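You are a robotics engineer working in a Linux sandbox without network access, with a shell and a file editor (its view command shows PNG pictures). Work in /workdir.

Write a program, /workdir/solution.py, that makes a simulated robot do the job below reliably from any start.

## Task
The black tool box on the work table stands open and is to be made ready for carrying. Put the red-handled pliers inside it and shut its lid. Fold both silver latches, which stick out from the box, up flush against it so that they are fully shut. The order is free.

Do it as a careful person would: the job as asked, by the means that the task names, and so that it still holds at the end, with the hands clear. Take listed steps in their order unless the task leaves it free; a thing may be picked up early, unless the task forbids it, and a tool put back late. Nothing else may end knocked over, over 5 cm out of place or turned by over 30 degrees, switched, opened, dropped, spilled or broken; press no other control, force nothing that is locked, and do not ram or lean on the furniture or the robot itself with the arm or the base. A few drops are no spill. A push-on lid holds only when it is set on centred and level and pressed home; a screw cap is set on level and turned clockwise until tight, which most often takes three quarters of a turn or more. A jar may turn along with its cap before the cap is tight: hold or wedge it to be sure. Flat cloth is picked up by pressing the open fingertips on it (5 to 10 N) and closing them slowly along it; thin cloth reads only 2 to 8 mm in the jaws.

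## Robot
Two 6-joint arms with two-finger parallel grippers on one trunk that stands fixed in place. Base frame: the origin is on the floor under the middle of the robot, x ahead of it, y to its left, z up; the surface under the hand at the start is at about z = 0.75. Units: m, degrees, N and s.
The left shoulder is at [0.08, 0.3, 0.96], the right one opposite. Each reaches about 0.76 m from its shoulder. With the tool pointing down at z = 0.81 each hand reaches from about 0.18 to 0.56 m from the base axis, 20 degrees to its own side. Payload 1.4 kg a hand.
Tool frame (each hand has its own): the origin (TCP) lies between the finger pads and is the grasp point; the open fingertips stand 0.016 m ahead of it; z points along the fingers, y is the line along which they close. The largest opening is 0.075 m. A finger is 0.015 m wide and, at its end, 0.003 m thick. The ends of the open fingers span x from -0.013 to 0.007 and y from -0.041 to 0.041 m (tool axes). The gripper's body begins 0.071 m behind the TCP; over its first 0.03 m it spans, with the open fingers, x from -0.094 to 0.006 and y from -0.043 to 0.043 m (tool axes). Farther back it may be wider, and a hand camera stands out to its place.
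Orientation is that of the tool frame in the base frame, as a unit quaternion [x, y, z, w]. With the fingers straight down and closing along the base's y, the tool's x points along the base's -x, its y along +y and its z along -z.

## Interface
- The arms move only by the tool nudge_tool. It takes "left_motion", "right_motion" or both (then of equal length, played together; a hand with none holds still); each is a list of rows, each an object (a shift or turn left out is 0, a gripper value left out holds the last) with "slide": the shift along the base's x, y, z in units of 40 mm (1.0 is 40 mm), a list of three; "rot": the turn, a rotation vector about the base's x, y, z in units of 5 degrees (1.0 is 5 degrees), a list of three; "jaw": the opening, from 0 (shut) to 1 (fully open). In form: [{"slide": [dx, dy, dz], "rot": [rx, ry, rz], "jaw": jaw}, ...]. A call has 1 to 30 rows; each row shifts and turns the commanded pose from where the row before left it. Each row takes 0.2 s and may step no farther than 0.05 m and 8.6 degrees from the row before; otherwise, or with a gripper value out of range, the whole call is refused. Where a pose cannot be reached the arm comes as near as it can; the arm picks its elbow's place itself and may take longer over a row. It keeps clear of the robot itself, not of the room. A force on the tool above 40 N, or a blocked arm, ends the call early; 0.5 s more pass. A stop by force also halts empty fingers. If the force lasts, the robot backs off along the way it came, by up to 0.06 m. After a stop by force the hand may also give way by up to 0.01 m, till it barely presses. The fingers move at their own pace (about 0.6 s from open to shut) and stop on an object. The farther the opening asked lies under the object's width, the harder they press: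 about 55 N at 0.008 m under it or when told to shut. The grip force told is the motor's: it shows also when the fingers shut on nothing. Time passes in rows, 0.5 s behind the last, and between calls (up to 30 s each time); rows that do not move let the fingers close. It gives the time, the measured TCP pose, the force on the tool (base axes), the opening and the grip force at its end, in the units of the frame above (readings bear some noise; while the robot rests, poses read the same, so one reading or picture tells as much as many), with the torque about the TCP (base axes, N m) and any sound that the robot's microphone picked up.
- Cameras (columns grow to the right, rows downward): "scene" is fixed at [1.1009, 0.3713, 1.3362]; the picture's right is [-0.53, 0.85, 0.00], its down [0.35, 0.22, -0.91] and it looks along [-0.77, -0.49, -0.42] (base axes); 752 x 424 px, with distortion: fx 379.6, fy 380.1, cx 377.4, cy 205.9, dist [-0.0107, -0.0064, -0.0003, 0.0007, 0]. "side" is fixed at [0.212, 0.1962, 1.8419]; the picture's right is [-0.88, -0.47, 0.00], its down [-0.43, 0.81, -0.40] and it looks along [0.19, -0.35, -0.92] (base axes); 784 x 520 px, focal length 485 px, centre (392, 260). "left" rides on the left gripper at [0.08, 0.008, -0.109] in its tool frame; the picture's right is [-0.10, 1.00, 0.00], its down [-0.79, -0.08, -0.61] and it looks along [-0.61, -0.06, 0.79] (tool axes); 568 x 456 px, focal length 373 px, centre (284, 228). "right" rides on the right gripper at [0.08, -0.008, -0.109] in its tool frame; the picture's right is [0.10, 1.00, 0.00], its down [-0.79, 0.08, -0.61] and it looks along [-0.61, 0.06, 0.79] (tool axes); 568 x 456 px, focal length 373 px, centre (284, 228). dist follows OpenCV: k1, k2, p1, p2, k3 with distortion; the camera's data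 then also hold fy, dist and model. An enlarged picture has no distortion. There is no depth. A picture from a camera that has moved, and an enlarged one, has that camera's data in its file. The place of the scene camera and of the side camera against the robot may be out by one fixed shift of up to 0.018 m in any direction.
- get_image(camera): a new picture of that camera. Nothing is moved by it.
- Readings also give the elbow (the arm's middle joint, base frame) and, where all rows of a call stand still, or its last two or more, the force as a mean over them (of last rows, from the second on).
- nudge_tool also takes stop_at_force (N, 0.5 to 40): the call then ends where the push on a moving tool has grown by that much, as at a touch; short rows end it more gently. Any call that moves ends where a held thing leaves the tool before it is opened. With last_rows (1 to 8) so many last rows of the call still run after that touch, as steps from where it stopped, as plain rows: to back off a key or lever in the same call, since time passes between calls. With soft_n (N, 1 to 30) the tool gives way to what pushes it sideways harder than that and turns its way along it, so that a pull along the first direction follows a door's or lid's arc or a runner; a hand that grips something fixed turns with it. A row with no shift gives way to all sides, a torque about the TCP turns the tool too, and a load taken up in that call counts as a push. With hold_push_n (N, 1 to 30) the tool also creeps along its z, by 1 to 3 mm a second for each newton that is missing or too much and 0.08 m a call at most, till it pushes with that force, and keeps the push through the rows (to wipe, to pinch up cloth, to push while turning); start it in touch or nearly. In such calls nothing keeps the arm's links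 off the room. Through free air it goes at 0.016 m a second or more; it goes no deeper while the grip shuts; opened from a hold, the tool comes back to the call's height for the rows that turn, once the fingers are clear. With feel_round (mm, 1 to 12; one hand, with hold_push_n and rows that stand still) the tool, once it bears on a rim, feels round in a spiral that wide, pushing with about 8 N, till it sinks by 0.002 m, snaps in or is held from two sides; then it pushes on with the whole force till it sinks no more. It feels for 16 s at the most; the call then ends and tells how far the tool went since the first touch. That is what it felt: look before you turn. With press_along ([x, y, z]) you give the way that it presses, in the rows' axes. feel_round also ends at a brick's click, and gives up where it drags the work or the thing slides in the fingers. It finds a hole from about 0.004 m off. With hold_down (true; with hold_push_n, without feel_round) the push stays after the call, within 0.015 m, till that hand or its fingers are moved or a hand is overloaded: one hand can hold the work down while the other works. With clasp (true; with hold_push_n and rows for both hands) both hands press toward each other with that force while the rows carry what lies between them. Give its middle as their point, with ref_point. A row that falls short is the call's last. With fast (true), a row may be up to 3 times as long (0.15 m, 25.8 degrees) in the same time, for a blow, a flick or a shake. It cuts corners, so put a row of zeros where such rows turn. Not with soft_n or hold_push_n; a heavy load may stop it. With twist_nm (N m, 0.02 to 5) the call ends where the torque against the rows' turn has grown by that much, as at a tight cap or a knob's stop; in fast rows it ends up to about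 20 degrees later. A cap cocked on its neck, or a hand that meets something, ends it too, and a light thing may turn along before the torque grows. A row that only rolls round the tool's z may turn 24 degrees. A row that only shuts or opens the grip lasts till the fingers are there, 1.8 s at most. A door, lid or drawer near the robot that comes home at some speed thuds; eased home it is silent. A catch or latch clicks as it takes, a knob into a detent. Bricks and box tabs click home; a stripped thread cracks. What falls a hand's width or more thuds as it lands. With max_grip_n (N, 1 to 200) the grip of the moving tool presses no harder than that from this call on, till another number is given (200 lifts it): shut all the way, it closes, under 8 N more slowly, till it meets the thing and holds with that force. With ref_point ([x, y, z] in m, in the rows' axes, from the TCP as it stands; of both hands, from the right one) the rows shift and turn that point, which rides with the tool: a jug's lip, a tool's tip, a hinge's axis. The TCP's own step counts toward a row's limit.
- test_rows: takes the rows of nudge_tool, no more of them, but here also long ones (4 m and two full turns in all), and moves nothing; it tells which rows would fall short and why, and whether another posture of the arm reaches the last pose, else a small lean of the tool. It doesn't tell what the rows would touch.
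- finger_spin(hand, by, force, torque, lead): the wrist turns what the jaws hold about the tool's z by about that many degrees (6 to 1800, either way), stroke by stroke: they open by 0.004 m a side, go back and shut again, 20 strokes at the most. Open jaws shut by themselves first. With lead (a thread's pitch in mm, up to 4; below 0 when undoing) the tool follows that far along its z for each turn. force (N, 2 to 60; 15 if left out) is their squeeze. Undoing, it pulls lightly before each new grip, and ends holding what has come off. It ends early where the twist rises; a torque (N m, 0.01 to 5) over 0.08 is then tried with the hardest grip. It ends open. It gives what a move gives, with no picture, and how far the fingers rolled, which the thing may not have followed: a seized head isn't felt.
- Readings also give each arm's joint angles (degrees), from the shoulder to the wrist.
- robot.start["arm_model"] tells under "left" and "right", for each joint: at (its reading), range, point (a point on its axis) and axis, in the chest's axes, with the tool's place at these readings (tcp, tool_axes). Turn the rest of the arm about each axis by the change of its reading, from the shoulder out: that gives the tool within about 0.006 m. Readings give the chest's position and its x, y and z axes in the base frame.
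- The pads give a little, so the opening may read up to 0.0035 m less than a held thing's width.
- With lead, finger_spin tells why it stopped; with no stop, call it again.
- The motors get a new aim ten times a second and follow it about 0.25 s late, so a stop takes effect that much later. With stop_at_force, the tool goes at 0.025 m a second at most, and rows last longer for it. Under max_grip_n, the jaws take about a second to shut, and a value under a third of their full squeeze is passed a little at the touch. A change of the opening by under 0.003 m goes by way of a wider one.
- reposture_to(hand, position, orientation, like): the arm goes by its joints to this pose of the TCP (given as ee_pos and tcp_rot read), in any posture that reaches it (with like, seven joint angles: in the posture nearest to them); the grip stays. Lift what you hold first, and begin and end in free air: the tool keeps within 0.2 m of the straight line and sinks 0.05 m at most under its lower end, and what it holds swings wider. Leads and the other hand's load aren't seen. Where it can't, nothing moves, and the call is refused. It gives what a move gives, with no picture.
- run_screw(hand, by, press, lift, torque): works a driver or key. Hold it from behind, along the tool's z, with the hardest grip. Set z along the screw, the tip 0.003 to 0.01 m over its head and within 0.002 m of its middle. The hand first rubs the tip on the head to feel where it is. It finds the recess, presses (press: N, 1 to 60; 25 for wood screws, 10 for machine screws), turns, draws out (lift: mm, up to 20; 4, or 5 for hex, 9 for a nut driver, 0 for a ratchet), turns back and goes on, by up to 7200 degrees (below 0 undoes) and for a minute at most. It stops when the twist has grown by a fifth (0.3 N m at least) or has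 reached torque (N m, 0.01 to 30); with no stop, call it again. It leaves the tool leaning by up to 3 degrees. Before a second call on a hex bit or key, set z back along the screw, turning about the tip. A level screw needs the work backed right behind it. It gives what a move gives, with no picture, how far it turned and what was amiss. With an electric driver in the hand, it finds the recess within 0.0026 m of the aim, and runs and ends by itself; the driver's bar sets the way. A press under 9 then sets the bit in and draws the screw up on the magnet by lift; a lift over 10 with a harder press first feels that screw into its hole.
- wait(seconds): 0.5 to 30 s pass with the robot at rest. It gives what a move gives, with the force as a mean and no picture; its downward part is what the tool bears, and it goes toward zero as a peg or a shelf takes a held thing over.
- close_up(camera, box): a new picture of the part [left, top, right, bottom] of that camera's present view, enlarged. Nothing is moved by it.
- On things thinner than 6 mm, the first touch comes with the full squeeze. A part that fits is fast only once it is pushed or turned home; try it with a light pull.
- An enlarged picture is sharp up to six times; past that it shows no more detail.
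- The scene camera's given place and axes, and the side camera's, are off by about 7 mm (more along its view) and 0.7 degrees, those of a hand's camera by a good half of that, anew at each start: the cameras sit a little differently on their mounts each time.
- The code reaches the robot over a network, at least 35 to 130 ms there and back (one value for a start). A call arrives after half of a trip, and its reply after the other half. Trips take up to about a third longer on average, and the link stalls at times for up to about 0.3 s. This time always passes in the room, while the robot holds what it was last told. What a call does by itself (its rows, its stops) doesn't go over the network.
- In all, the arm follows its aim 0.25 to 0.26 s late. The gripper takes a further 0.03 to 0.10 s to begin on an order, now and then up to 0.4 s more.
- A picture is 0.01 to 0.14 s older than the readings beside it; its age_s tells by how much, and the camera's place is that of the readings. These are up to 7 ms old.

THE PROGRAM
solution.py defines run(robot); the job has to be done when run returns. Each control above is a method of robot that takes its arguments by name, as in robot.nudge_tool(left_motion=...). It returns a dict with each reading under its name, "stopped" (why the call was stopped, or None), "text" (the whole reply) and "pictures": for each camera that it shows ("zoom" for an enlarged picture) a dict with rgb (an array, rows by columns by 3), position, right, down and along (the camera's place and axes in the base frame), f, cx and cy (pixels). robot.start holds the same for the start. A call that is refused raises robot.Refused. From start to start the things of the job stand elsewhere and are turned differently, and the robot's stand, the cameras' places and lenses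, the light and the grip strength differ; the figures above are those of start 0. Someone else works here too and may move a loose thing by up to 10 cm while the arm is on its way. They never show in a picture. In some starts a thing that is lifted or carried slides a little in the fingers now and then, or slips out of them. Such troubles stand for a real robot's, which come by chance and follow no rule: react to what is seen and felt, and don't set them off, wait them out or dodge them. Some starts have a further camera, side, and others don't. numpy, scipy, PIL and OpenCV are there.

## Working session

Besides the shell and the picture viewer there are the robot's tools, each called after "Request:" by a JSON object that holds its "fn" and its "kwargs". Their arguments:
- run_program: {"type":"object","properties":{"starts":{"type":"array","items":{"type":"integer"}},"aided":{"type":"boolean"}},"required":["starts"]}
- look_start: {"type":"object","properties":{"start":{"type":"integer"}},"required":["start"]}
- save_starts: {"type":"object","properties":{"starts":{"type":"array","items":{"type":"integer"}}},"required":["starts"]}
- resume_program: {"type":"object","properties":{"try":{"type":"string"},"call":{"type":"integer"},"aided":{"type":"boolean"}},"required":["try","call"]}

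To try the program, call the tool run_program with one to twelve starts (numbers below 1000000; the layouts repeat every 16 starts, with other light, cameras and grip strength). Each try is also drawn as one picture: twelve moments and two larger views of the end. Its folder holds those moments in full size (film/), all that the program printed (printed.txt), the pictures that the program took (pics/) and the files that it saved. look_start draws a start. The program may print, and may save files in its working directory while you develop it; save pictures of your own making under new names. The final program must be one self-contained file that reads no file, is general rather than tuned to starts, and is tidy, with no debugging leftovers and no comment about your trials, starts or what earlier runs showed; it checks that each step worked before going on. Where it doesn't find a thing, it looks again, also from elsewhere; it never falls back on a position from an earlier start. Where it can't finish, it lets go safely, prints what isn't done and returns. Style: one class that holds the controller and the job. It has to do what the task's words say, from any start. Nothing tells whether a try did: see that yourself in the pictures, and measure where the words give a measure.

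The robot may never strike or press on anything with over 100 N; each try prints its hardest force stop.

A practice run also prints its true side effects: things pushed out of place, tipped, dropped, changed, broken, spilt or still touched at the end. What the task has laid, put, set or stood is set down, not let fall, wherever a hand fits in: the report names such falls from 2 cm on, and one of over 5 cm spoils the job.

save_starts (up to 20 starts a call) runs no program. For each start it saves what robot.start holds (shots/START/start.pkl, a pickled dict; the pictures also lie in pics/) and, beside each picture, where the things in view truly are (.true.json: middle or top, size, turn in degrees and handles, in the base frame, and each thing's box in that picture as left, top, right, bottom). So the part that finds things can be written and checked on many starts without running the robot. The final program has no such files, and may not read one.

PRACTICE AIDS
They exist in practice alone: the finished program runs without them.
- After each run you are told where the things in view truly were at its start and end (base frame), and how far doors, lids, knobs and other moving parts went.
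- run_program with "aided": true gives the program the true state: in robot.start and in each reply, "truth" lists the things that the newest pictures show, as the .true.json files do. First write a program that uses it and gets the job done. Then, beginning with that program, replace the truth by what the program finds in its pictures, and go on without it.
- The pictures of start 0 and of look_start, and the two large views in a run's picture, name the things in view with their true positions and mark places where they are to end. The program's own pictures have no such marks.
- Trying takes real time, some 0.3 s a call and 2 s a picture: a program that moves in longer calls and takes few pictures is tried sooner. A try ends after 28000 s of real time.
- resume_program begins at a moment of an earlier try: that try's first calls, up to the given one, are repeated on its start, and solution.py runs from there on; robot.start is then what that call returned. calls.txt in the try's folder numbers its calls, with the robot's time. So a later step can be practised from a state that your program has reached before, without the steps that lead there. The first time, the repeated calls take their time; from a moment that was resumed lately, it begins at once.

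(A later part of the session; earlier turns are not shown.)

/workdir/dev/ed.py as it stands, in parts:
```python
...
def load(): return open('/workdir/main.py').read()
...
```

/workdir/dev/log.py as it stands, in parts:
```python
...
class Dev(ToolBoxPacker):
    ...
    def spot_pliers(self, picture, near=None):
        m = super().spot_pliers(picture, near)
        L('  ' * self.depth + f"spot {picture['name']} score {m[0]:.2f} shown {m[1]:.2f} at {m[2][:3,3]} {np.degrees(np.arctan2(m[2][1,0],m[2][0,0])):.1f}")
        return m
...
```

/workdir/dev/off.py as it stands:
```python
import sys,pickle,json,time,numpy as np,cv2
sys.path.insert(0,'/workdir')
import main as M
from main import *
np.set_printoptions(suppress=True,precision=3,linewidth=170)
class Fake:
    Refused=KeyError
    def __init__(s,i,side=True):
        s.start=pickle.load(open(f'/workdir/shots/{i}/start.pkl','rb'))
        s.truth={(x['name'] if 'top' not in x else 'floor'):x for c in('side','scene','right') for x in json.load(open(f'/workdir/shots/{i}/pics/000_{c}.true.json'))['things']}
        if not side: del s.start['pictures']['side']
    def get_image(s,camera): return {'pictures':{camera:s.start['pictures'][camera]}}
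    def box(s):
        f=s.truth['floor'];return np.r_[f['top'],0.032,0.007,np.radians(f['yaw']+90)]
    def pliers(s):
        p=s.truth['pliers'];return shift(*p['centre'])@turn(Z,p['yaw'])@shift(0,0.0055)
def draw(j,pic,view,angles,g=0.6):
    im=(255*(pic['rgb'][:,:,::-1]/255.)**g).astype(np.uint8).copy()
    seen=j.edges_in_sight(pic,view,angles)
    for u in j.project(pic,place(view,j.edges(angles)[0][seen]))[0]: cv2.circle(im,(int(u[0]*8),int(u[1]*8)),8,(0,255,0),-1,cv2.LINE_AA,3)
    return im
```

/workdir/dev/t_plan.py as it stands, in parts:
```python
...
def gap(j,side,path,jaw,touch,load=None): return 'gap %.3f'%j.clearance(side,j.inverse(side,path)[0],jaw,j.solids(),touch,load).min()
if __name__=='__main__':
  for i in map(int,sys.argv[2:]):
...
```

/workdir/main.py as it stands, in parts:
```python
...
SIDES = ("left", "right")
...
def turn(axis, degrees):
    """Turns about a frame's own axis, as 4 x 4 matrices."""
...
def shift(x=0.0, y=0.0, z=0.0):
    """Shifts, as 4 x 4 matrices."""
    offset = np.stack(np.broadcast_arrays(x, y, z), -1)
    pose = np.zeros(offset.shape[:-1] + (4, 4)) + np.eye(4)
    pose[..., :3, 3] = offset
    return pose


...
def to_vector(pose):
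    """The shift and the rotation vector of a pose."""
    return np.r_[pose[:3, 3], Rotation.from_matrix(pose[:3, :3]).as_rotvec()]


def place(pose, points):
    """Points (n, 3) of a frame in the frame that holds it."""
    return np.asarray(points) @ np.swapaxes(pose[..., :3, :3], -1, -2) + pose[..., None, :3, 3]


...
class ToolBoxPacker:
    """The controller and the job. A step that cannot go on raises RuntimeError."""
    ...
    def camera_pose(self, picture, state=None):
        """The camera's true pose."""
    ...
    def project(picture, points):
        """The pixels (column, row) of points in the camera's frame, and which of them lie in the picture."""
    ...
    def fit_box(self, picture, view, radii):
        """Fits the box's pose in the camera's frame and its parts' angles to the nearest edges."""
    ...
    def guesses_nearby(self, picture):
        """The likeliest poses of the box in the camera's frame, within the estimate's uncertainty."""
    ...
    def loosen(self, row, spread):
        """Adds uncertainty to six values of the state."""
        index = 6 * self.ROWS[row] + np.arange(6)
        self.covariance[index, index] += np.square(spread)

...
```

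```bash
cd /workdir; ls runs; head -90 runs/007_start1/log.txt | cut -c1-260
```

```text
002_start1
003_start1
004_start1
007_start1
l t1.4 n4 tip [0.34  0.3   0.195] err [-0. -1. -4.] [ 0.1  0.5 -0. ] trim [0. 0. 0.] F [-0.1, 0.3, -1.7] w 0.0749   | lid 105.0 L 100.0 R 100.0 box [0.585, 0.033, 0.82] pl [0.251, -0.137, 0.758] -113.0 tilt 1
travel ['left']
  l t3.8 n9 tip [0.287 0.458 0.238] err [ 0. -1.  2.] [ 0.1  0.4 -0.2] trim [0. 0. 0.] F [3.6, 1.2, 2.6] w 0.0749   | lid 105.0 L 100.0 R 100.0 box [0.585, 0.033, 0.82] pl [0.251, -0.137, 0.758] -113.0 tilt 1
r t5.1 n4 tip [ 0.338 -0.3    0.193] err [-1.  0. -5.] [-0.   1.  -0.1] trim [0. 0. 0.] F [0.3, 0.5, -2.3] w 0.0749   | lid 105.0 L 100.0 R 100.0 box [0.585, 0.033, 0.82] pl [0.251, -0.137, 0.758] -113.0 tilt 1
travel ['right']
  r t7.5 n9 tip [ 0.287 -0.461  0.234] err [ 0. -1. -2.] [-0.3  0.7 -0.4] trim [0. 0. 0.] F [4.0, -1.4, 2.7] w 0.0749   | lid 105.0 L 100.0 R 100.0 box [0.585, 0.033, 0.82] pl [0.251, -0.137, 0.758] -113.0 tilt 1
find_box []
  picture #0 side
  picture #1 scene
  observe side True q 0.88 n [2043. 2098.   93.   85.] ang [  0.  104.9  91.8  93.6] box [0.582 0.033 0.765] [  1.5  -0.1 -45.2] 
  observe scene False q 0.89 n [1457. 1386.   78.   58.] ang [  0.  105.  100.   98.5] box [0.581 0.038 0.767] [  1.7  -0.2 -45.1] 
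stow_pliers []
  find_pliers []
    picture #2 side
    spot side score 0.88 shown 1.00 at [ 0.25  -0.134  0.766] -113.7
    inspect_pliers ['right']
      travel ['right']
        r t22.1 n30 tip [ 0.016 -0.356  0.175] err [-1. -2.  0.] [-0.4 -0.2 -0.5] trim [0. 0. 0.] F [2.7, 1.2, 0.4] w 0.0749   | lid 105.0 L 100.0 R 100.0 box [0.585, 0.033, 0.82] pl [0.251, -0.137, 0.758] -113.0 tilt 1
      picture #3 right
      spot right score 0.83 shown 1.00 at [ 0.251 -0.136  0.766] -110.9
  pick_up []
    search (2.36, 'left', [[-39.0, 55.0, 42.0, 65.0, -29.0, 100.0], [-38.0, 69.0, 54.0, 38.0, -29.0, 101.0]])
    search (2.35, 'left', [[-35.0, 49.0, 48.0, 58.0, -15.0, 103.0], [-34.0, 68.0, 49.0, 48.0, -14.0, 103.0]])
    search (2.22, 'left', [[-29.0, 42.0, 60.0, 46.0, -1.0, -78.0], [-28.0, 66.0, 49.0, 46.0, 0.0, -78.0]])
    search (2.25, 'left', [[-32.0, 41.0, 61.0, 44.0, -12.0, -66.0], [-28.0, 68.0, 44.0, 49.0, -9.0, -63.0]])
    search (2.3, 'left', [[-27.0, 49.0, 48.0, 42.0, -16.0, -59.0], [-26.0, 63.0, 57.0, 25.0, -16.0, -59.0]])
    search (0.71, 'right', [[25.0, 23.0, 105.0, 0.0, -13.0, 111.0], [27.0, 50.0, 94.0, -3.0, -11.0, 112.0]])
    search (1.15, 'right', [[25.0, 37.0, 67.0, 48.0, -6.0, 99.0], [27.0, 50.0, 83.0, 19.0, -5.0, 101.0]])
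    search (1.21, 'right', [[36.0, 33.0, 80.0, 25.0, 7.0, -53.0], [35.0, 68.0, 45.0, 54.0, 6.0, -53.0]])
    search (1.98, 'right', [[35.0, 31.0, 90.0, -0.0, 5.0, -31.0], [34.0, 69.0, 42.0, 40.0, 4.0, -32.0]])
    search (2.38, 'right', [[33.0, 48.0, 52.0, 38.0, -4.0, -10.0], [31.0, 69.0, 44.0, 35.0, -5.0, -12.0]])
    search (2.86, 'left', [[-52.0, 20.0, 99.0, 44.0, 25.0, 55.0], [-55.0, 38.0, 104.0, 20.0, 24.0, 52.0]])
    search (3.55, 'right', [[47.0, 14.0, 108.0, 65.0, 3.0, -22.0], [46.0, 29.0, 122.0, 37.0, 3.0, -22.0]])
    r t51.0 n4 tip [ 0.015 -0.356  0.175] err [-1. -2.  0.] [-0.3 -0.1 -0.2] trim [0. 0. 0.] F [0.6, -1.0, -0.4] w 0.0749   | lid 105.0 L 100.0 R 100.0 box [0.585, 0.033, 0.82] pl [0.251, -0.137, 0.758] -113.0 tilt 1
    sight_box ['right']
      travel ['right']
        r t53.8 n9 tip [-0.06  -0.223  0.274] err [ 1. -1. -3.] [-0.2  0.8 -0. ] trim [0. 0. 0.] F [5.2, 3.8, 3.3] w 0.0749   | lid 105.0 L 100.0 R 100.0 box [0.585, 0.033, 0.82] pl [0.251, -0.137, 0.758] -113.0 tilt 1
      picture #4 right
      observe right False q 0.76 n [1471.  916.   88.  148.] ang [  0.  105.   98.4  99. ] box [0.594 0.033 0.766] [  1.8  -0.3 -44.6] [ 0.6 -0.5 -0.4 -0.2  1.7  2.6]
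    inspect_pliers ['right']
      travel ['right']
        r t58.7 n12 tip [-0.104 -0.384  0.158] err [2. 2. 2.] [ 0.5 -0.9  0.4] trim [0. 0. 0.] F [-1.0, 1.0, 1.3] w 0.0749   | lid 105.0 L 100.0 R 100.0 box [0.585, 0.033, 0.82] pl [0.251, -0.137, 0.758] -113.0 tilt 1
      picture #5 right
      spot right score 0.90 shown 1.00 at [ 0.263 -0.142  0.765] -112.6
    search (4.29, 'right', [[36.0, -7.0, 128.0, 45.0, -9.0, -30.0], [36.0, 12.0, 144.0, 9.0, -9.0, -30.0]])
    travel ['right']
      r t62.6 n6 tip [-0.11  -0.35   0.133] err [ 0.  0. -1.] [-0.4  0.3 -0.3] trim [0. 0. 0.] F [-1.0, 1.0, -0.6] w 0.0749   | lid 105.0 L 100.0 R 100.0 box [0.585, 0.033, 0.82] pl [0.251, -0.137, 0.758] -113.0 tilt 1
    r t63.9 n4 tip [-0.111 -0.352  0.057] err [2. 1. 3.] [-0.1 -0.4 -0.3] trim [0. 0. 0.] F [2.4, 1.9, 0.6] w 0.0749   | lid 105.0 L 100.0 R 100.0 box [0.585, 0.033, 0.82] pl [0.212, -0.16, 0.758] -69.0 tilt 1
    picture #6 right
    spot right score 0.38 shown 0.99 at [ 0.2   -0.105  0.765] 120.6
    !! the pliers are no longer where they were
  !! the pliers are no longer where they were
recover []
  back_off ['left']
  back_off ['right']
    r t66.1 n5 tip [-0.111 -0.354  0.094] err [-2. -2. -3.] [-0.4  0.6  0.1] trim [0. 0. 0.] F [-0.7, -0.7, -2.4] w 0.0749   | lid 105.0 L 100.0 R 100.0 box [0.585, 0.033, 0.82] pl [0.188, -0.185, 0.758] -52.0 tilt 1
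    r t67.5 n4 tip [-0.11  -0.355  0.131] err [-1. -1. -3.] [-0.3  0.4  0. ] trim [0. 0. 0.] F [-0.2, -0.7, -3.1] w 0.0749   | lid 105.0 L 100.0 R 100.0 box [0.585, 0.033, 0.82] pl [0.188, -0.185, 0.758] -52.0 tilt 1
  travel ['right']
    r t71.1 n15 tip [ 0.126 -0.558  0.244] err [-1.  2. -2.] [-0.1 -0.1  0.4] trim [0. 0. 0.] F [-1.9, 2.2, -2.9] w 0.0749   | lid 105.0 L 100.0 R 100.0 box [0.585, 0.033, 0.82] pl [0.188, -0.185, 0.758] -52.0 tilt 1
  find_box []
    picture #7 side
    picture #8 scene
    angle lid 105.0 [621, 682, 533, 400, 319, 260, 187, 75, -40, -76, -159, -227, -169, -166, -106, -44, -43, -169, -240, -271, -295, -320, -253, -120, 7, 23, 5, -98, -148, 84, 205, 295, 448, 290, 249, 517, 842, 755, 560, 608, 795, 1271, 1814]
    observe side False q 0.85 n [2162. 2175.   92.   84.] ang [  0.  105.   96.2  96. ] box [0.593 0.034 0.767] [  1.8  -0.5 -44.6] 
    observe scene False q 0.88 n [1458. 1394.   78.   57.] ang [  0.  105.   99.4  97. ] box [0.594 0.033 0.767] [  1.8  -0.6 -44.6] 
stow_pliers []
  find_pliers []
    inspect_pliers ['right']
      travel ['right']
        r t83.2 n24 tip [-0.035 -0.443  0.158] err [ 1. -1.  0.] [-0.5  0.1 -0.6] trim [0. 0. 0.] F [2.7, -0.8, 2.0] w 0.0749   | lid 105.0 L 100.0 R 100.0 box [0.585, 0.033, 0.82] pl [0.188, -0.185, 0.758] -52.0 tilt 1
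      picture #9 right
      spot right score 0.41 shown 0.97 at [ 0.241 -0.107  0.766] 101.6
    travel ['right']
      r t89.2 n24 tip [ 0.128 -0.558  0.243] err [-1.  2. -2.] [0.3 0.2 0.5] trim [0. 0. 0.] F [-1.5, 1.4, -2.2] w 0.0749   | lid 105.0 L 100.0 R 100.0 box [0.585, 0.033, 0.82] pl [0.188, -0.185, 0.758] -52.0 tilt 1
    picture #10 side
    spot side score 0.34 shown 1.00 at [ 0.221 -0.172  0.766] -78.3
    picture #11 scene
    spot scene score 0.43 shown 0.96 at [ 0.818 -0.05   0.766] 90.0
    travel ['right']
      r t98.3 n18 tip [-0.005 -0.461  0.258] err [4. 1. 1.] [ 0.3 -0.2 -0.5] trim [0. 0. 0.] F [0.3, -1.6, 0.3] w 0.0749   | lid 105.0 L 100.0 R 100.0 box [0.585, 0.033, 0.82] pl [0.188, -0.185, 0.758] -52.0 tilt 1
    picture #12 right
    spot right score 0.43 shown 1.00 at [ 0.246 -0.177  0.766] -84.4
    travel ['right']
      r t105.1 n18 tip [ 0.125 -0.559  0.245] err [-3.  3. -0.] [0.3 0.4 0.4] trim [0. 0. 0.] F [-2.5, 3.2, -3.1] w 0.0749   | lid 105.0 L 100.0 R 100.0 box [0.585, 0.033, 0.82] pl [0.188, -0.185, 0.758] -52.0 tilt 1
    travel ['left']
      l t108.2 n12 tip [-0.475  0.028  0.263] err [2. 1. 2.] [-0.1 -0.5  0.6] trim [0. 0. 0.] F [-1.3, -1.4, -1.8] w 0.0749   | lid 105.0 L 100.0 R 100.0 box [0.585, 0.033, 0.82] pl [0.188, -0.185, 0.758] -52.0 tilt 1
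    picture #13 left
    spot left score 0.00 shown 0.69 at [0.64  0.455 0.766] 21.1
    travel ['left']
      l t113.7 n12 tip [-0.516  0.091  0.23 ] err [-3. -2. -0.] [ 0.1  0.6 -0.2] trim [0. 0. 0.] F [-3.8, -4.3, -3.4] w 0.0749   | lid 105.0 L 100.0 R 100.0 box [0.585, 0.033, 0.82] pl [0.188, -0.185, 0.758] -52.0 tilt 1
```

View /workdir/runs/007_start1/film.png

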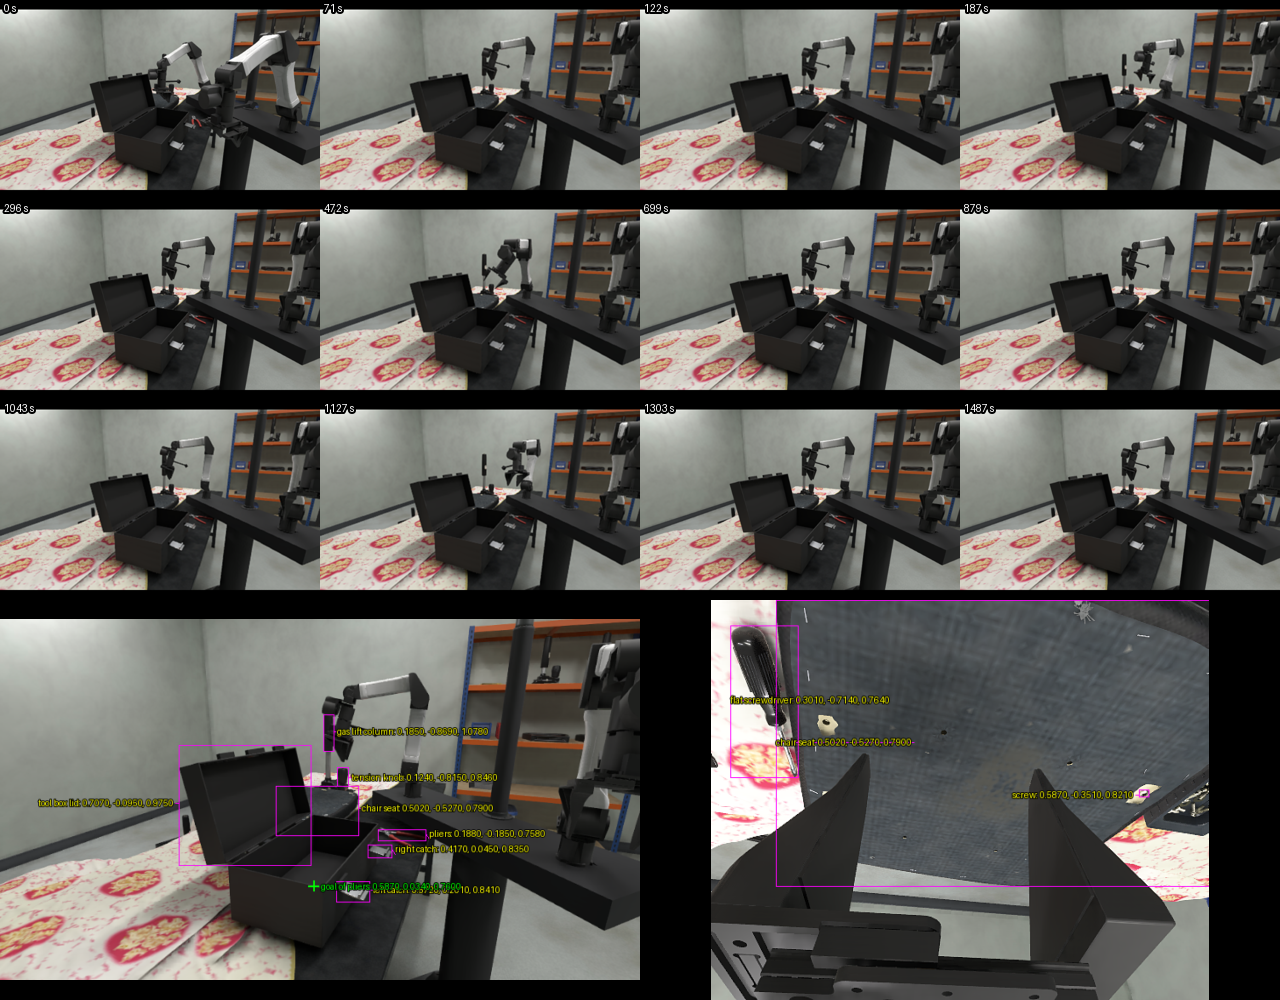

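```bash
cd /workdir; cat > dev/rp.py <<'E'
import sys,pickle,time,numpy as np,cv2
sys.path.insert(0,'/workdir')
from main import *
from off import draw
class R:
    Refused=KeyError
    def __init__(s,start): s.start=start
def shots(run):
    import glob
    return pickle.load(open(glob.glob(f'/workdir/runs/{int(run):03d}_*')[0]+'/shots.pkl','rb'))
def restore(data,k):
    cam,p,png,keep,truth=pickle.loads(data[1][k]);j=ToolBoxPacker(R(data[0]))
    for a,v in keep.items(): setattr(j,a,v)
    p['rgb']=cv2.imdecode(png,1)
    p['light']=cv2.GaussianBlur(np.log(p['rgb'].astype(np.float32).mean(2)+12),(0,0),0.7)
    return j,p,truth
def montage(ims,cols,out):
    H=max(i.shape[0] for i in ims);W=max(i.shape[1] for i in ims);o=[]
    for i in ims:
        c=np.zeros((H,W,3),np.uint8);c[:i.shape[0],:i.shape[1]]=i;o.append(c)
    while len(o)%cols:o.append(o[0]*0)
    cv2.imwrite(out,np.vstack([np.hstack(o[k:k+cols]) for k in range(0,len(o),cols)]),[cv2.IMWRITE_JPEG_QUALITY,88])
if __name__=='__main__':
    d=shots(sys.argv[1]);ims=[]
    for k in map(int,sys.argv[3:]):
        j,p,t=restore(d,k)
        im=draw(j,p,inv(j.camera_pose(p))@j.box,j.angles) if j.box_found else p['rgb'][:,:,::-1].copy()
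        if 'b' in sys.argv[2]:
            P=np.array([(0.17,y,z) for y in np.arange(-.44,.44,.01) for z in(0.8,0.87)])
            u,ok=j.project(p,place(inv(j.camera_pose(p)),P))
            for a in u[ok]: cv2.circle(im,(int(a[0]),int(a[1])),1,(255,0,255),-1)
        cv2.putText(im,f"#{k} {p['name']}",(4,16),0,0.5,(0,255,255),1);ims.append(im)
    montage(ims,int(sys.argv[2][0]),'/workdir/v/a.jpg')
E
cd dev; python rp.py 7 3b 4 5 6 9 10 12; grep -n "spot" ../runs/007_start1/log.txt | awk '$5>0.45' | head -30
```

```text
15:    spot side score 0.88 shown 1.00 at [ 0.25  -0.134  0.766] -113.7
20:      spot right score 0.83 shown 1.00 at [ 0.251 -0.136  0.766] -110.9
44:      spot right score 0.90 shown 1.00 at [ 0.263 -0.142  0.765] -112.6
100:    spot left score 0.76 shown 0.45 at [ 0.199 -0.12   0.766] -93.4
155:    spot right score 0.62 shown 0.47 at [ 0.203 -0.137  0.766] 91.5
215:    spot right score 0.81 shown 0.52 at [ 0.656 -0.068  0.766] -136.7
220:      spot right score 0.51 shown 0.51 at [ 0.566 -0.248  0.766] -173.2
236:    spot right score 0.64 shown 0.23 at [0.805 0.095 0.766] 41.8
254:    spot left score 0.54 shown 0.66 at [ 0.2   -0.19   0.766] -85.6
272:    spot right score 0.61 shown 0.30 at [ 0.216 -0.222  0.766] -53.1
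281:    spot right score 0.90 shown 0.49 at [ 0.217 -0.18   0.766] -77.5
302:    spot right score 0.53 shown 0.22 at [ 0.212 -0.183  0.766] -80.8
308:    spot left score 0.86 shown 0.54 at [ 0.176 -0.112  0.766] -85.0
362:    spot right score 0.59 shown 0.43 at [ 0.206 -0.137  0.766] 91.7
367:      spot right score 0.53 shown 0.82 at [ 0.243 -0.175  0.766] -83.7
423:    spot right score 0.62 shown 0.59 at [ 0.204 -0.131  0.766] 93.8
445:    spot right score 0.68 shown 0.39 at [ 0.814 -0.346  0.766] 46.4
449:    spot right score 0.59 shown 0.74 at [ 0.202 -0.116  0.766] 95.3
458:    spot right score 0.65 shown 0.29 at [0.774 0.01  0.766] -142.9
478:    spot right score 0.64 shown 0.51 at [ 0.207 -0.136  0.766] 90.0
527:    spot right score 0.68 shown 0.63 at [ 0.221 -0.173  0.766] -76.0
556:    spot right score 0.90 shown 0.48 at [ 0.212 -0.185  0.766] -77.5
561:      spot right score 0.59 shown 0.73 at [ 0.245 -0.173  0.766] -84.2
581:    spot right score 0.74 shown 0.58 at [ 0.197 -0.122  0.766] 93.2
606:    spot right score 0.67 shown 0.27 at [ 0.705 -0.349  0.766] 130.3
615:    spot right score 0.71 shown 0.35 at [ 0.639 -0.248  0.766] 5.8
643:    spot right score 0.76 shown 0.61 at [ 0.198 -0.124  0.766] 95.2
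660:    spot right score 0.48 shown 0.46 at [ 0.618 -0.266  0.766] -18.9
692:    spot right score 0.56 shown 0.78 at [ 0.217 -0.175  0.766] -77.2
705:    spot right score 0.56 shown 0.79 at [ 0.199 -0.115  0.766] 97.4
```

View /workdir/v/a.jpg

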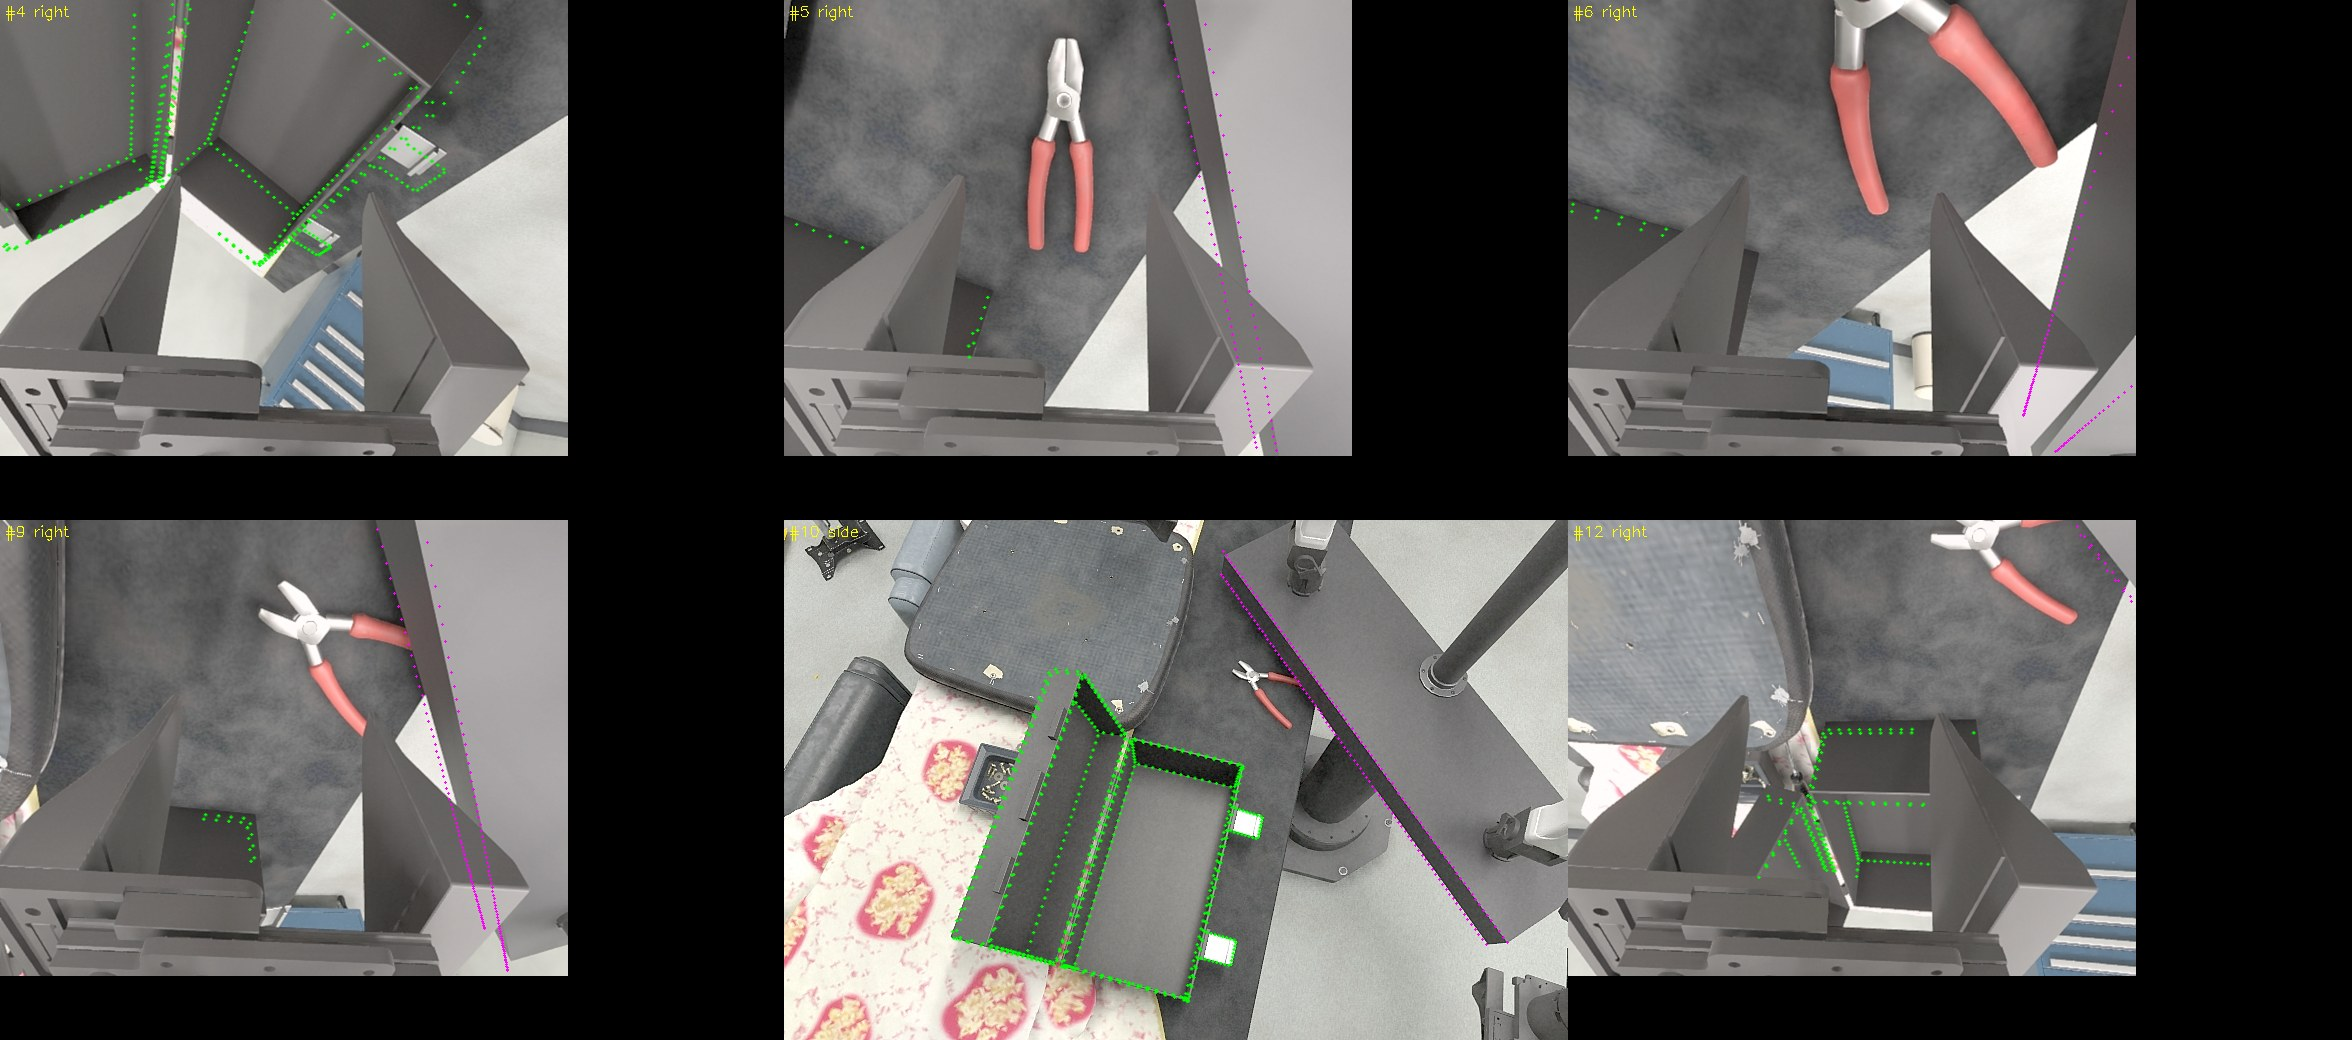

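```bash
cd /workdir/dev; export OMP_NUM_THREADS=1 OPENBLAS_NUM_THREADS=1; cat > t1.py <<'E'
from rp import *
d=shots(7);ims=[]
def rect(j,p,T):
    x,y=np.meshgrid(np.arange(-0.11,0.11,0.00025),np.arange(0.09,-0.09,-0.00025))
    u=j.project(p,place(inv(j.camera_pose(p))@T,np.stack([x.ravel(),y.ravel(),0*x.ravel()],1)))[0].astype(np.float32).reshape(*x.shape,2)
    im=cv2.remap(p['rgb'][:,:,::-1].copy(),u[...,0],u[...,1],cv2.INTER_CUBIC)
    for k in range(0,880,40): cv2.line(im,(k,0),(k,720),(0,255,255) if k==440 else (0,120,0),1)
    for k in range(0,720,40): cv2.line(im,(0,k),(880,k),(0,255,255) if k==360 else (0,120,0),1)
    return im
j,p,t=restore(d,5);m=j.spot_pliers(p,j.pliers);ims.append(rect(j,p,m[2]))
j,p,t=restore(d,9);ims.append(rect(j,p,shift(0.212,-0.19,0.766)@turn(Z,-55)))
j,p,t=restore(d,4)
ims2=[]
for v in j.guesses_nearby(p):
    f=j.fit_box(p,v,(6,5,4,3,2,2));print(f['support'],f['fitted'].sum()/f['expected'].sum(),to_vector(f['view']));ims2.append(draw(j,p,f['view'],f['angles']))
montage(ims,2,'/workdir/v/a.jpg');montage(ims2,2,'/workdir/v/b.jpg')
E
python t1.py
```

```text
96.48902498405823 0.43760292491675523 [ 0.021 -0.155  0.479  0.884 -2.311 -1.297]
950.2162220161376 0.7621463610845165 [ 0.024 -0.17   0.485  0.827 -2.306 -1.381]
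932.227567247854 0.7552182339055178 [ 0.024 -0.17   0.484  0.826 -2.306 -1.381]
932.2754199082667 0.7552683820627321 [ 0.024 -0.17   0.485  0.827 -2.306 -1.381]
```

View /workdir/v/a.jpg

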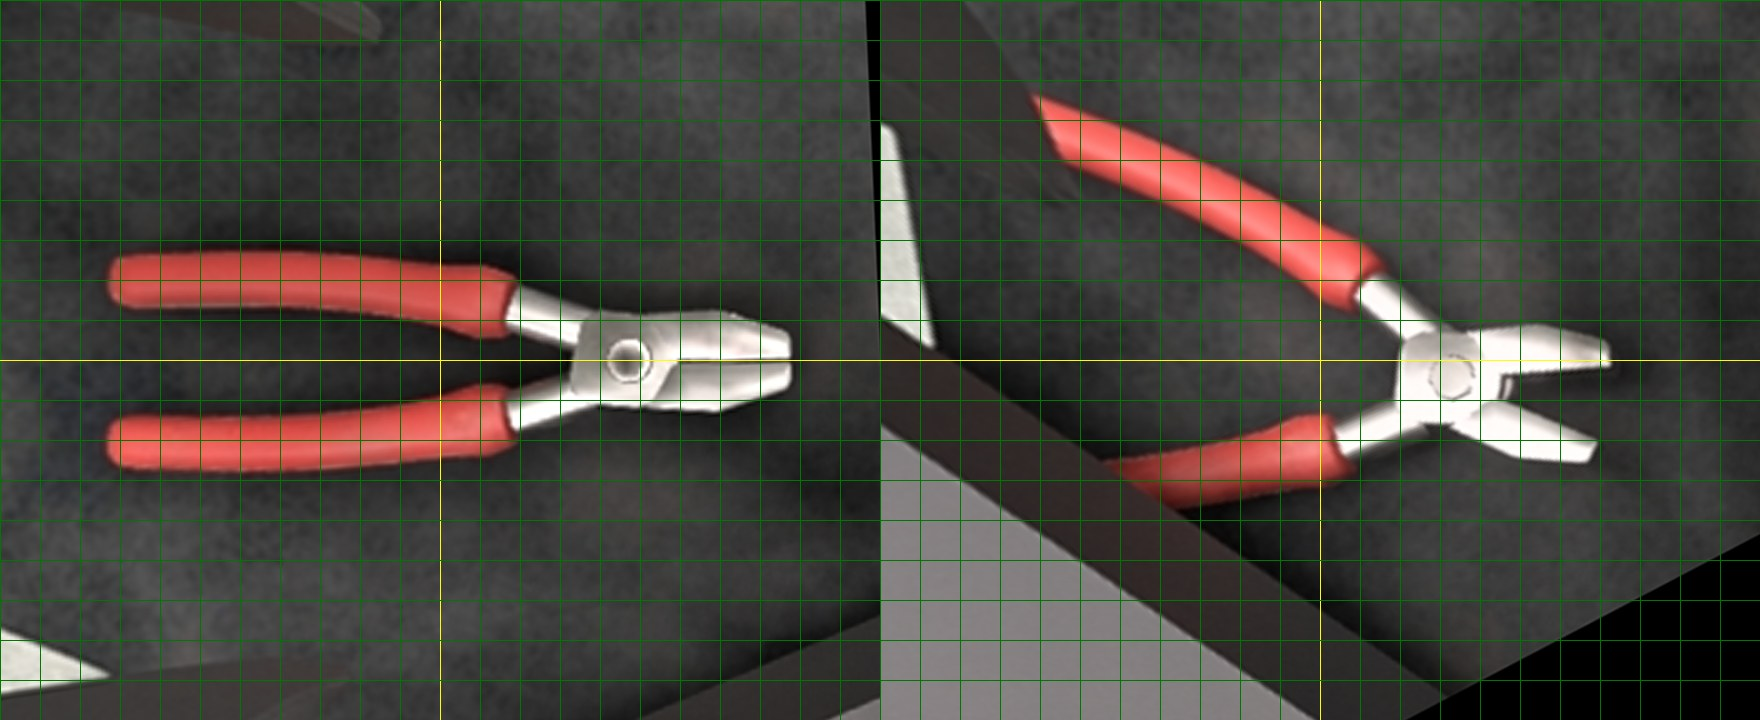

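View /workdir/v/b.jpg

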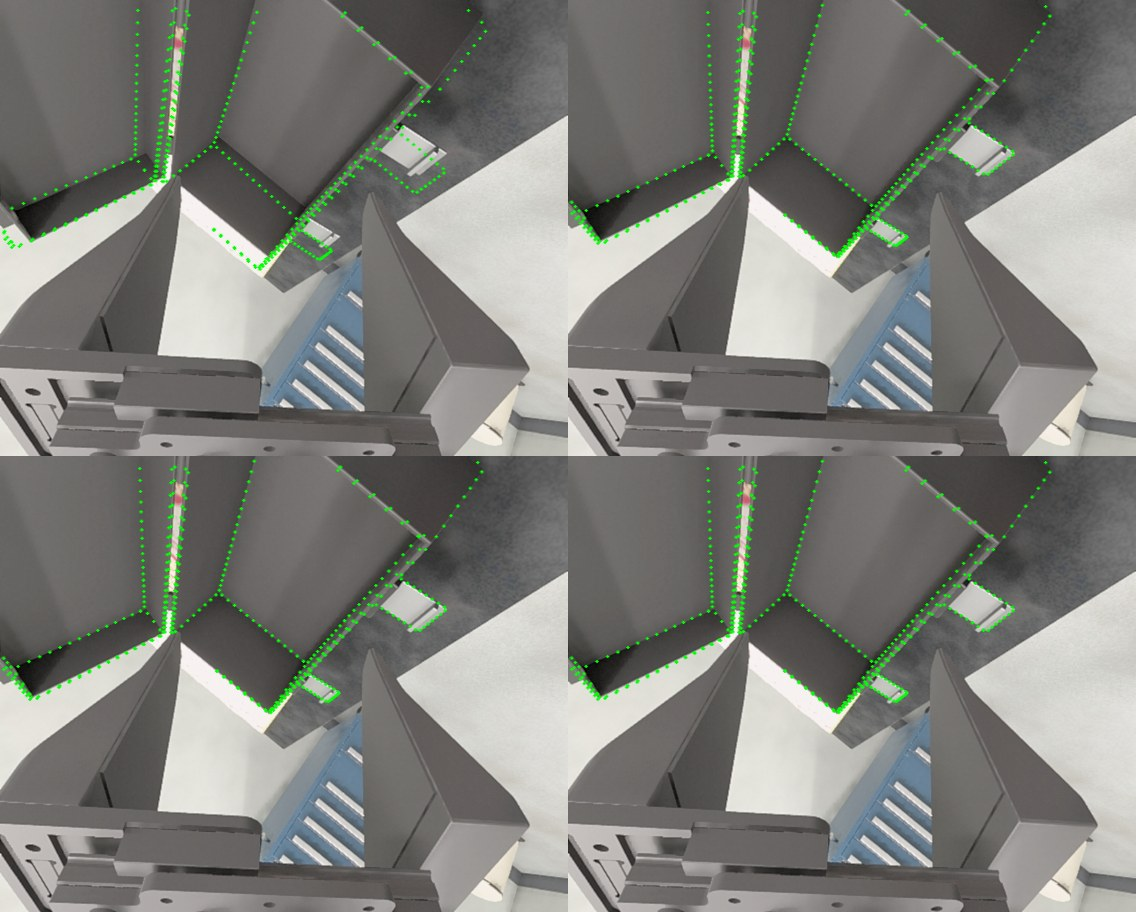

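```bash
cd /workdir/dev; export OMP_NUM_THREADS=1 OPENBLAS_NUM_THREADS=1; cat > t2.py <<'E'
from rp import *
np.set_printoptions(suppress=True,precision=3,linewidth=170)
run=int(sys.argv[1]);d=shots(run);out=[]
for k in range(len(d[1])):
    if pickle.loads(d[1][k])[0] not in SIDES: continue
    j,p,t=restore(d,k)
    if not j.box_found: continue
    j.loosen(p['name']+' arm',np.radians(np.full(6,0.8)))
    fs=[j.fit_box(p,v,(6,5,4,3,2,2)) for v in j.guesses_nearby(p)]
    f=max(fs,key=lambda f:f['support']);q=f['fitted'].sum()/max(f['expected'].sum(),1)
    print(k,p['name'],round(q,2),round(f['expected'].sum()),np.degrees(p['joints']).round(),flush=True)
    if q>0.7 and f['expected'].sum()>900: out.append((k,p['name'],p['joints'],p['given'],f['view'],f['information'],t))
pickle.dump(out,open(f'fits{run}.pkl','wb'))
E
time python t2.py 7 | tail -120
```

```text
72 right 0.0 0 [ -4. -15. 114.  81.  31. -35.]
73 left 0.82 1152 [ 15.  -7. 106.  68.  15.   6.]
74 right 0.87 2569 [ 21.  16.  72.  72. -17.  61.]
75 left 0.0 0 [ 17.  -2. 107.  80. -34.  47.]
76 right 0.91 513 [ -1.  -9. 104.  75.  -2. -71.]
77 right 0.84 290 [ 25.  24.  90.  70. -31. -59.]
78 right 0.0 0 [-22.   5. 108.  71.  -3.  58.]
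79 right 0.66 892 [ -0. -23. 119.  70.   3. -23.]
80 right 0.97 506 [ 47. -17. 120.  68.   4. -70.]
81 left 0.76 1192 [ 23. -13. 116.  77.  20.  42.]
82 left 0.0 0 [  8. -10.  97.  82. -34.  47.]
83 right 1.0 48 [-27. -21. 112.  78.  15. -34.]
84 right 0.87 372 [ 22. -10. 113.  80. -24.  21.]
85 right 0.71 559 [  2.  16. 102.  75. -25. -70.]
86 right 0.75 1676 [ 30.  31.  60.  75.  11. -54.]
87 right 0.78 581 [ 36.  30.  72.  73. -12. -60.]
88 right 0.0 0 [-29.   5. 110.  66.  29. -72.]
89 left 0.79 664 [-13. -24. 122.  70.  -9.  60.]
90 right 0.89 576 [ 25. -15. 117.  73.  -1.  64.]
91 right 1.0 48 [ 37.  11. 110.  72.   4. -66.]
96 right 0.77 1149 [-19. -20. 105.  81.  -9. -63.]
97 left 0.93 360 [  8.  -5. 106.  75.   5.  54.]
98 left 0.61 504 [-11. -13. 113.  76. -14. -62.]
99 right 0.9 160 [-16. -15. 110.  80.  -5.  30.]
100 right 0.8 2408 [ 45. -13.  94.  70.  20. -71.]
101 right 0.71 264 [-13.   9. 105.  73. -12. -55.]
102 right 0.76 294 [ 29.   8. 112.  54. -36. -66.]
103 right 0.0 0 [-28.   4. 105.  71.  19. -64.]
104 right 0.83 1879 [ 44.  41.  58.  66.  28. -70.]
105 right 0.85 410 [ 32.  27.  83.  76.  -1. -69.]
106 right 1.0 571 [51. 22. 87. 72. 12. 35.]
107 right 0.68 1368 [-12. -10. 101.  81.  -8. -31.]
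108 right 0.0 0 [ 13.  18. 109.  82.  -9.  19.]
109 right 0.81 680 [-22.  -6. 114.  76. -19. -56.]
110 left 0.8 472 [-35. -23. 117.  82. -16. -67.]
111 right 0.91 578 [ 32.  21.  82.  76. -25. -69.]
112 right 0.59 126 [-27.  -2. 117.  80.  -7. -38.]
113 right 1.0 24 [ 33.  12. 105.  81. -10. -56.]
114 right 0.71 2369 [ 19.  24.  73.  68. -18.  65.]
115 right 0.0 0 [-21. -19. 122.  67.  25. -52.]
116 left 0.78 557 [ 29.  13. 100.  69.  12.  56.]
117 right 0.73 1100 [-21.  -3. 116.  72. -25.   9.]
118 right 0.68 1121 [ -8.  -7. 107.  54.  -7.  13.]
119 right 0.83 2161 [15.  1. 94. 74. -8. 14.]
120 right 0.82 1243 [ 5.  7. 96. 57.  4.  3.]
125 right 0.73 667 [-29. -11. 114.  79. -13. -42.]
126 right 0.72 813 [  1.  -9. 115.  68. -14. -66.]
127 left 0.79 454 [-33. -17. 118.  75. -12. -43.]
128 right 0.93 912 [-12. -19. 112.  78. -11.  33.]
129 left 0.0 0 [ 16.   3.  97.  80. -28.  64.]
130 left 0.82 1872 [ -1.  -3. 105.  70.  22.  57.]
131 right 0.77 2510 [ 34.  21.  72.  68.  20. -31.]
132 left 0.83 551 [17. -5. 91. 76. -3. -6.]
133 right 0.0 0 [-30.   8. 104.  68.  25. -70.]
134 right 0.79 560 [ 10.  -2. 115.  71. -27. -44.]
135 right 0.0 0 [ 32.  14. 114.  76.   9. -58.]
136 right 0.91 691 [ 40.  37.  60.  76.   1. -63.]
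137 right 0.71 1270 [-27.  -7. 111.  78. -24. -51.]
138 right 1.0 40 [ 21.  15. 109.  78. -20.  -0.]
139 right 0.92 96 [ 14.  -9. 121.  80. -10.  48.]
140 left 0.7 94 [ 13.  -8. 120.  68.  -4.  28.]
141 right 0.72 584 [-11. -24. 115.  71.   4.  20.]
142 left 0.98 563 [ -7. -20. 113.  78.  -3.  28.]
143 right 0.0 0 [-29.   2. 106.  82.  19. -10.]
144 left 0.0 0 [ 18.  -1. 111.  74. -25.  27.]
145 right 0.84 1541 [  1.  -9. 110.  77. -30.  49.]
146 right 0.85 1721 [ 30.  44.  52.  71.   4. -63.]
147 left 0.8 40 [-23.  22.  94.  80.  21.  69.]
148 left 0.83 2680 [13. 17. 76. 75. 25. 51.]
153 right 0.84 1457 [ 57. -10. 110.  80.  28.  38.]
154 left 0.76 371 [-48.  -1. 112.  77. -23. -36.]
155 right 0.0 0 [-29. -24. 117.  73.   8. -72.]
156 right 1.0 40 [ 39.  -2. 123.  68.   5. -69.]
157 left 0.89 168 [-32. -18. 121.  81. -13. -42.]
158 right 0.94 783 [ 28. -19. 116.  72. -12. -72.]
159 right 0.82 192 [  2.  -2. 108.  71.   9. -40.]
160 right 0.91 367 [ 18.   2. 109.  75. -26.  14.]
161 right 0.85 2223 [ 26.  30.  61.  66. -18.  60.]
162 right 1.0 8 [ 18.  31.  89.  79.  16. -59.]
163 right 1.0 184 [ -0.   9.  97.  74.   1. -71.]
164 right 1.0 24 [ 33.  10. 111.  73.  -6. -54.]
165 right 0.86 1488 [ 13.  24.  75.  81. -16. -72.]
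166 right 0.0 0 [  4.  18. 102.  80.   2.  51.]
167 right 0.84 916 [ 55.  -6. 122.  69.  28.  60.]
168 right 1.0 208 [ 40.  -2. 106.  81.  11. -64.]
169 left 0.85 1129 [-54. -22. 119.  79. -27. -48.]
170 right 0.0 0 [-29. -17. 104.  71.  19. -65.]
171 left 0.98 258 [ -9.   4. 105.  80.  18.   8.]
172 right 0.74 687 [ 10. -20. 122.  64.   0. -59.]
173 left 0.0 0 [ 29.   2. 113.  67. -15.  21.]
174 right 0.76 377 [ -3. -19. 115.  69.  13. -69.]
175 right 0.86 535 [ 25. -11. 115.  71.  -6. -51.]
176 left 0.43 897 [-33.  -9. 118.  72. -26.  38.]
177 right 0.8 2464 [ 47.   9.  82.  65.  28. -67.]
178 right 0.82 1089 [ 31.   9. 104.  45.  -3. -71.]
179 right 0.93 609 [ 37.  27.  82.  60. -30. -35.]
184 right 0.93 456 [ 38. -14. 115.  82.   8.  51.]
185 right 0.0 0 [ 21.   5. 119.  74.  -3. -67.]
186 left 0.8 1075 [25.  5. 96. 76. 14. 45.]
187 right 0.98 320 [ 11.  -5. 108.  76.   4.  65.]
188 left 0.95 867 [-29. -17. 107.  82.  -7. -63.]
189 left 0.92 404 [ -1.  -7. 124.  69.  21.  36.]
190 left 0.0 0 [ -1. -10. 122.  76. -30.  27.]
191 right 0.94 1792 [ 15.  20.  78.  80. -25.  55.]
192 right 1.0 48 [ 55.  10. 114.  71.  11. -36.]
193 right 0.0 0 [ 49.  34.  76.  73. -25. -71.]
194 right 0.0 0 [-17.  40.  82.  81.  32. -72.]
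195 right 0.85 930 [ 20.  36.  71.  71. -18.  66.]
196 right 1.0 248 [ 32.   2. 108.  79.   5.  48.]
197 right 0.88 232 [ -0.  13.  97.  78.  -2. -50.]
198 left 0.79 1490 [ -6. -24. 110.  75.  -4.   8.]
199 right 0.91 987 [ 43. -10. 116.  69.  29.  63.]
200 left 0.71 563 [ 20. -14. 115.  76.   5.  38.]
201 right 0.84 307 [ 35.   8. 110.  54. -27. -70.]
202 right 0.0 0 [-21.   4.  96.  79.  22. -68.]
203 right 0.8 777 [ -9.   4. 106.  79. -26. -66.]
204 right 0.81 2210 [ 29. -10.  94.  79.   8. -66.]
205 right 0.72 2340 [ 37.  33.  66.  57.  21. -66.]
206 right 0.0 0 [ -4.   0. 115.  59.  28.  66.]
207 right 0.94 778 [ 41.   5. 113.  37. -16. -58.]
real	2m23.443s
user	2m20.410s
sys	0m2.979s
```

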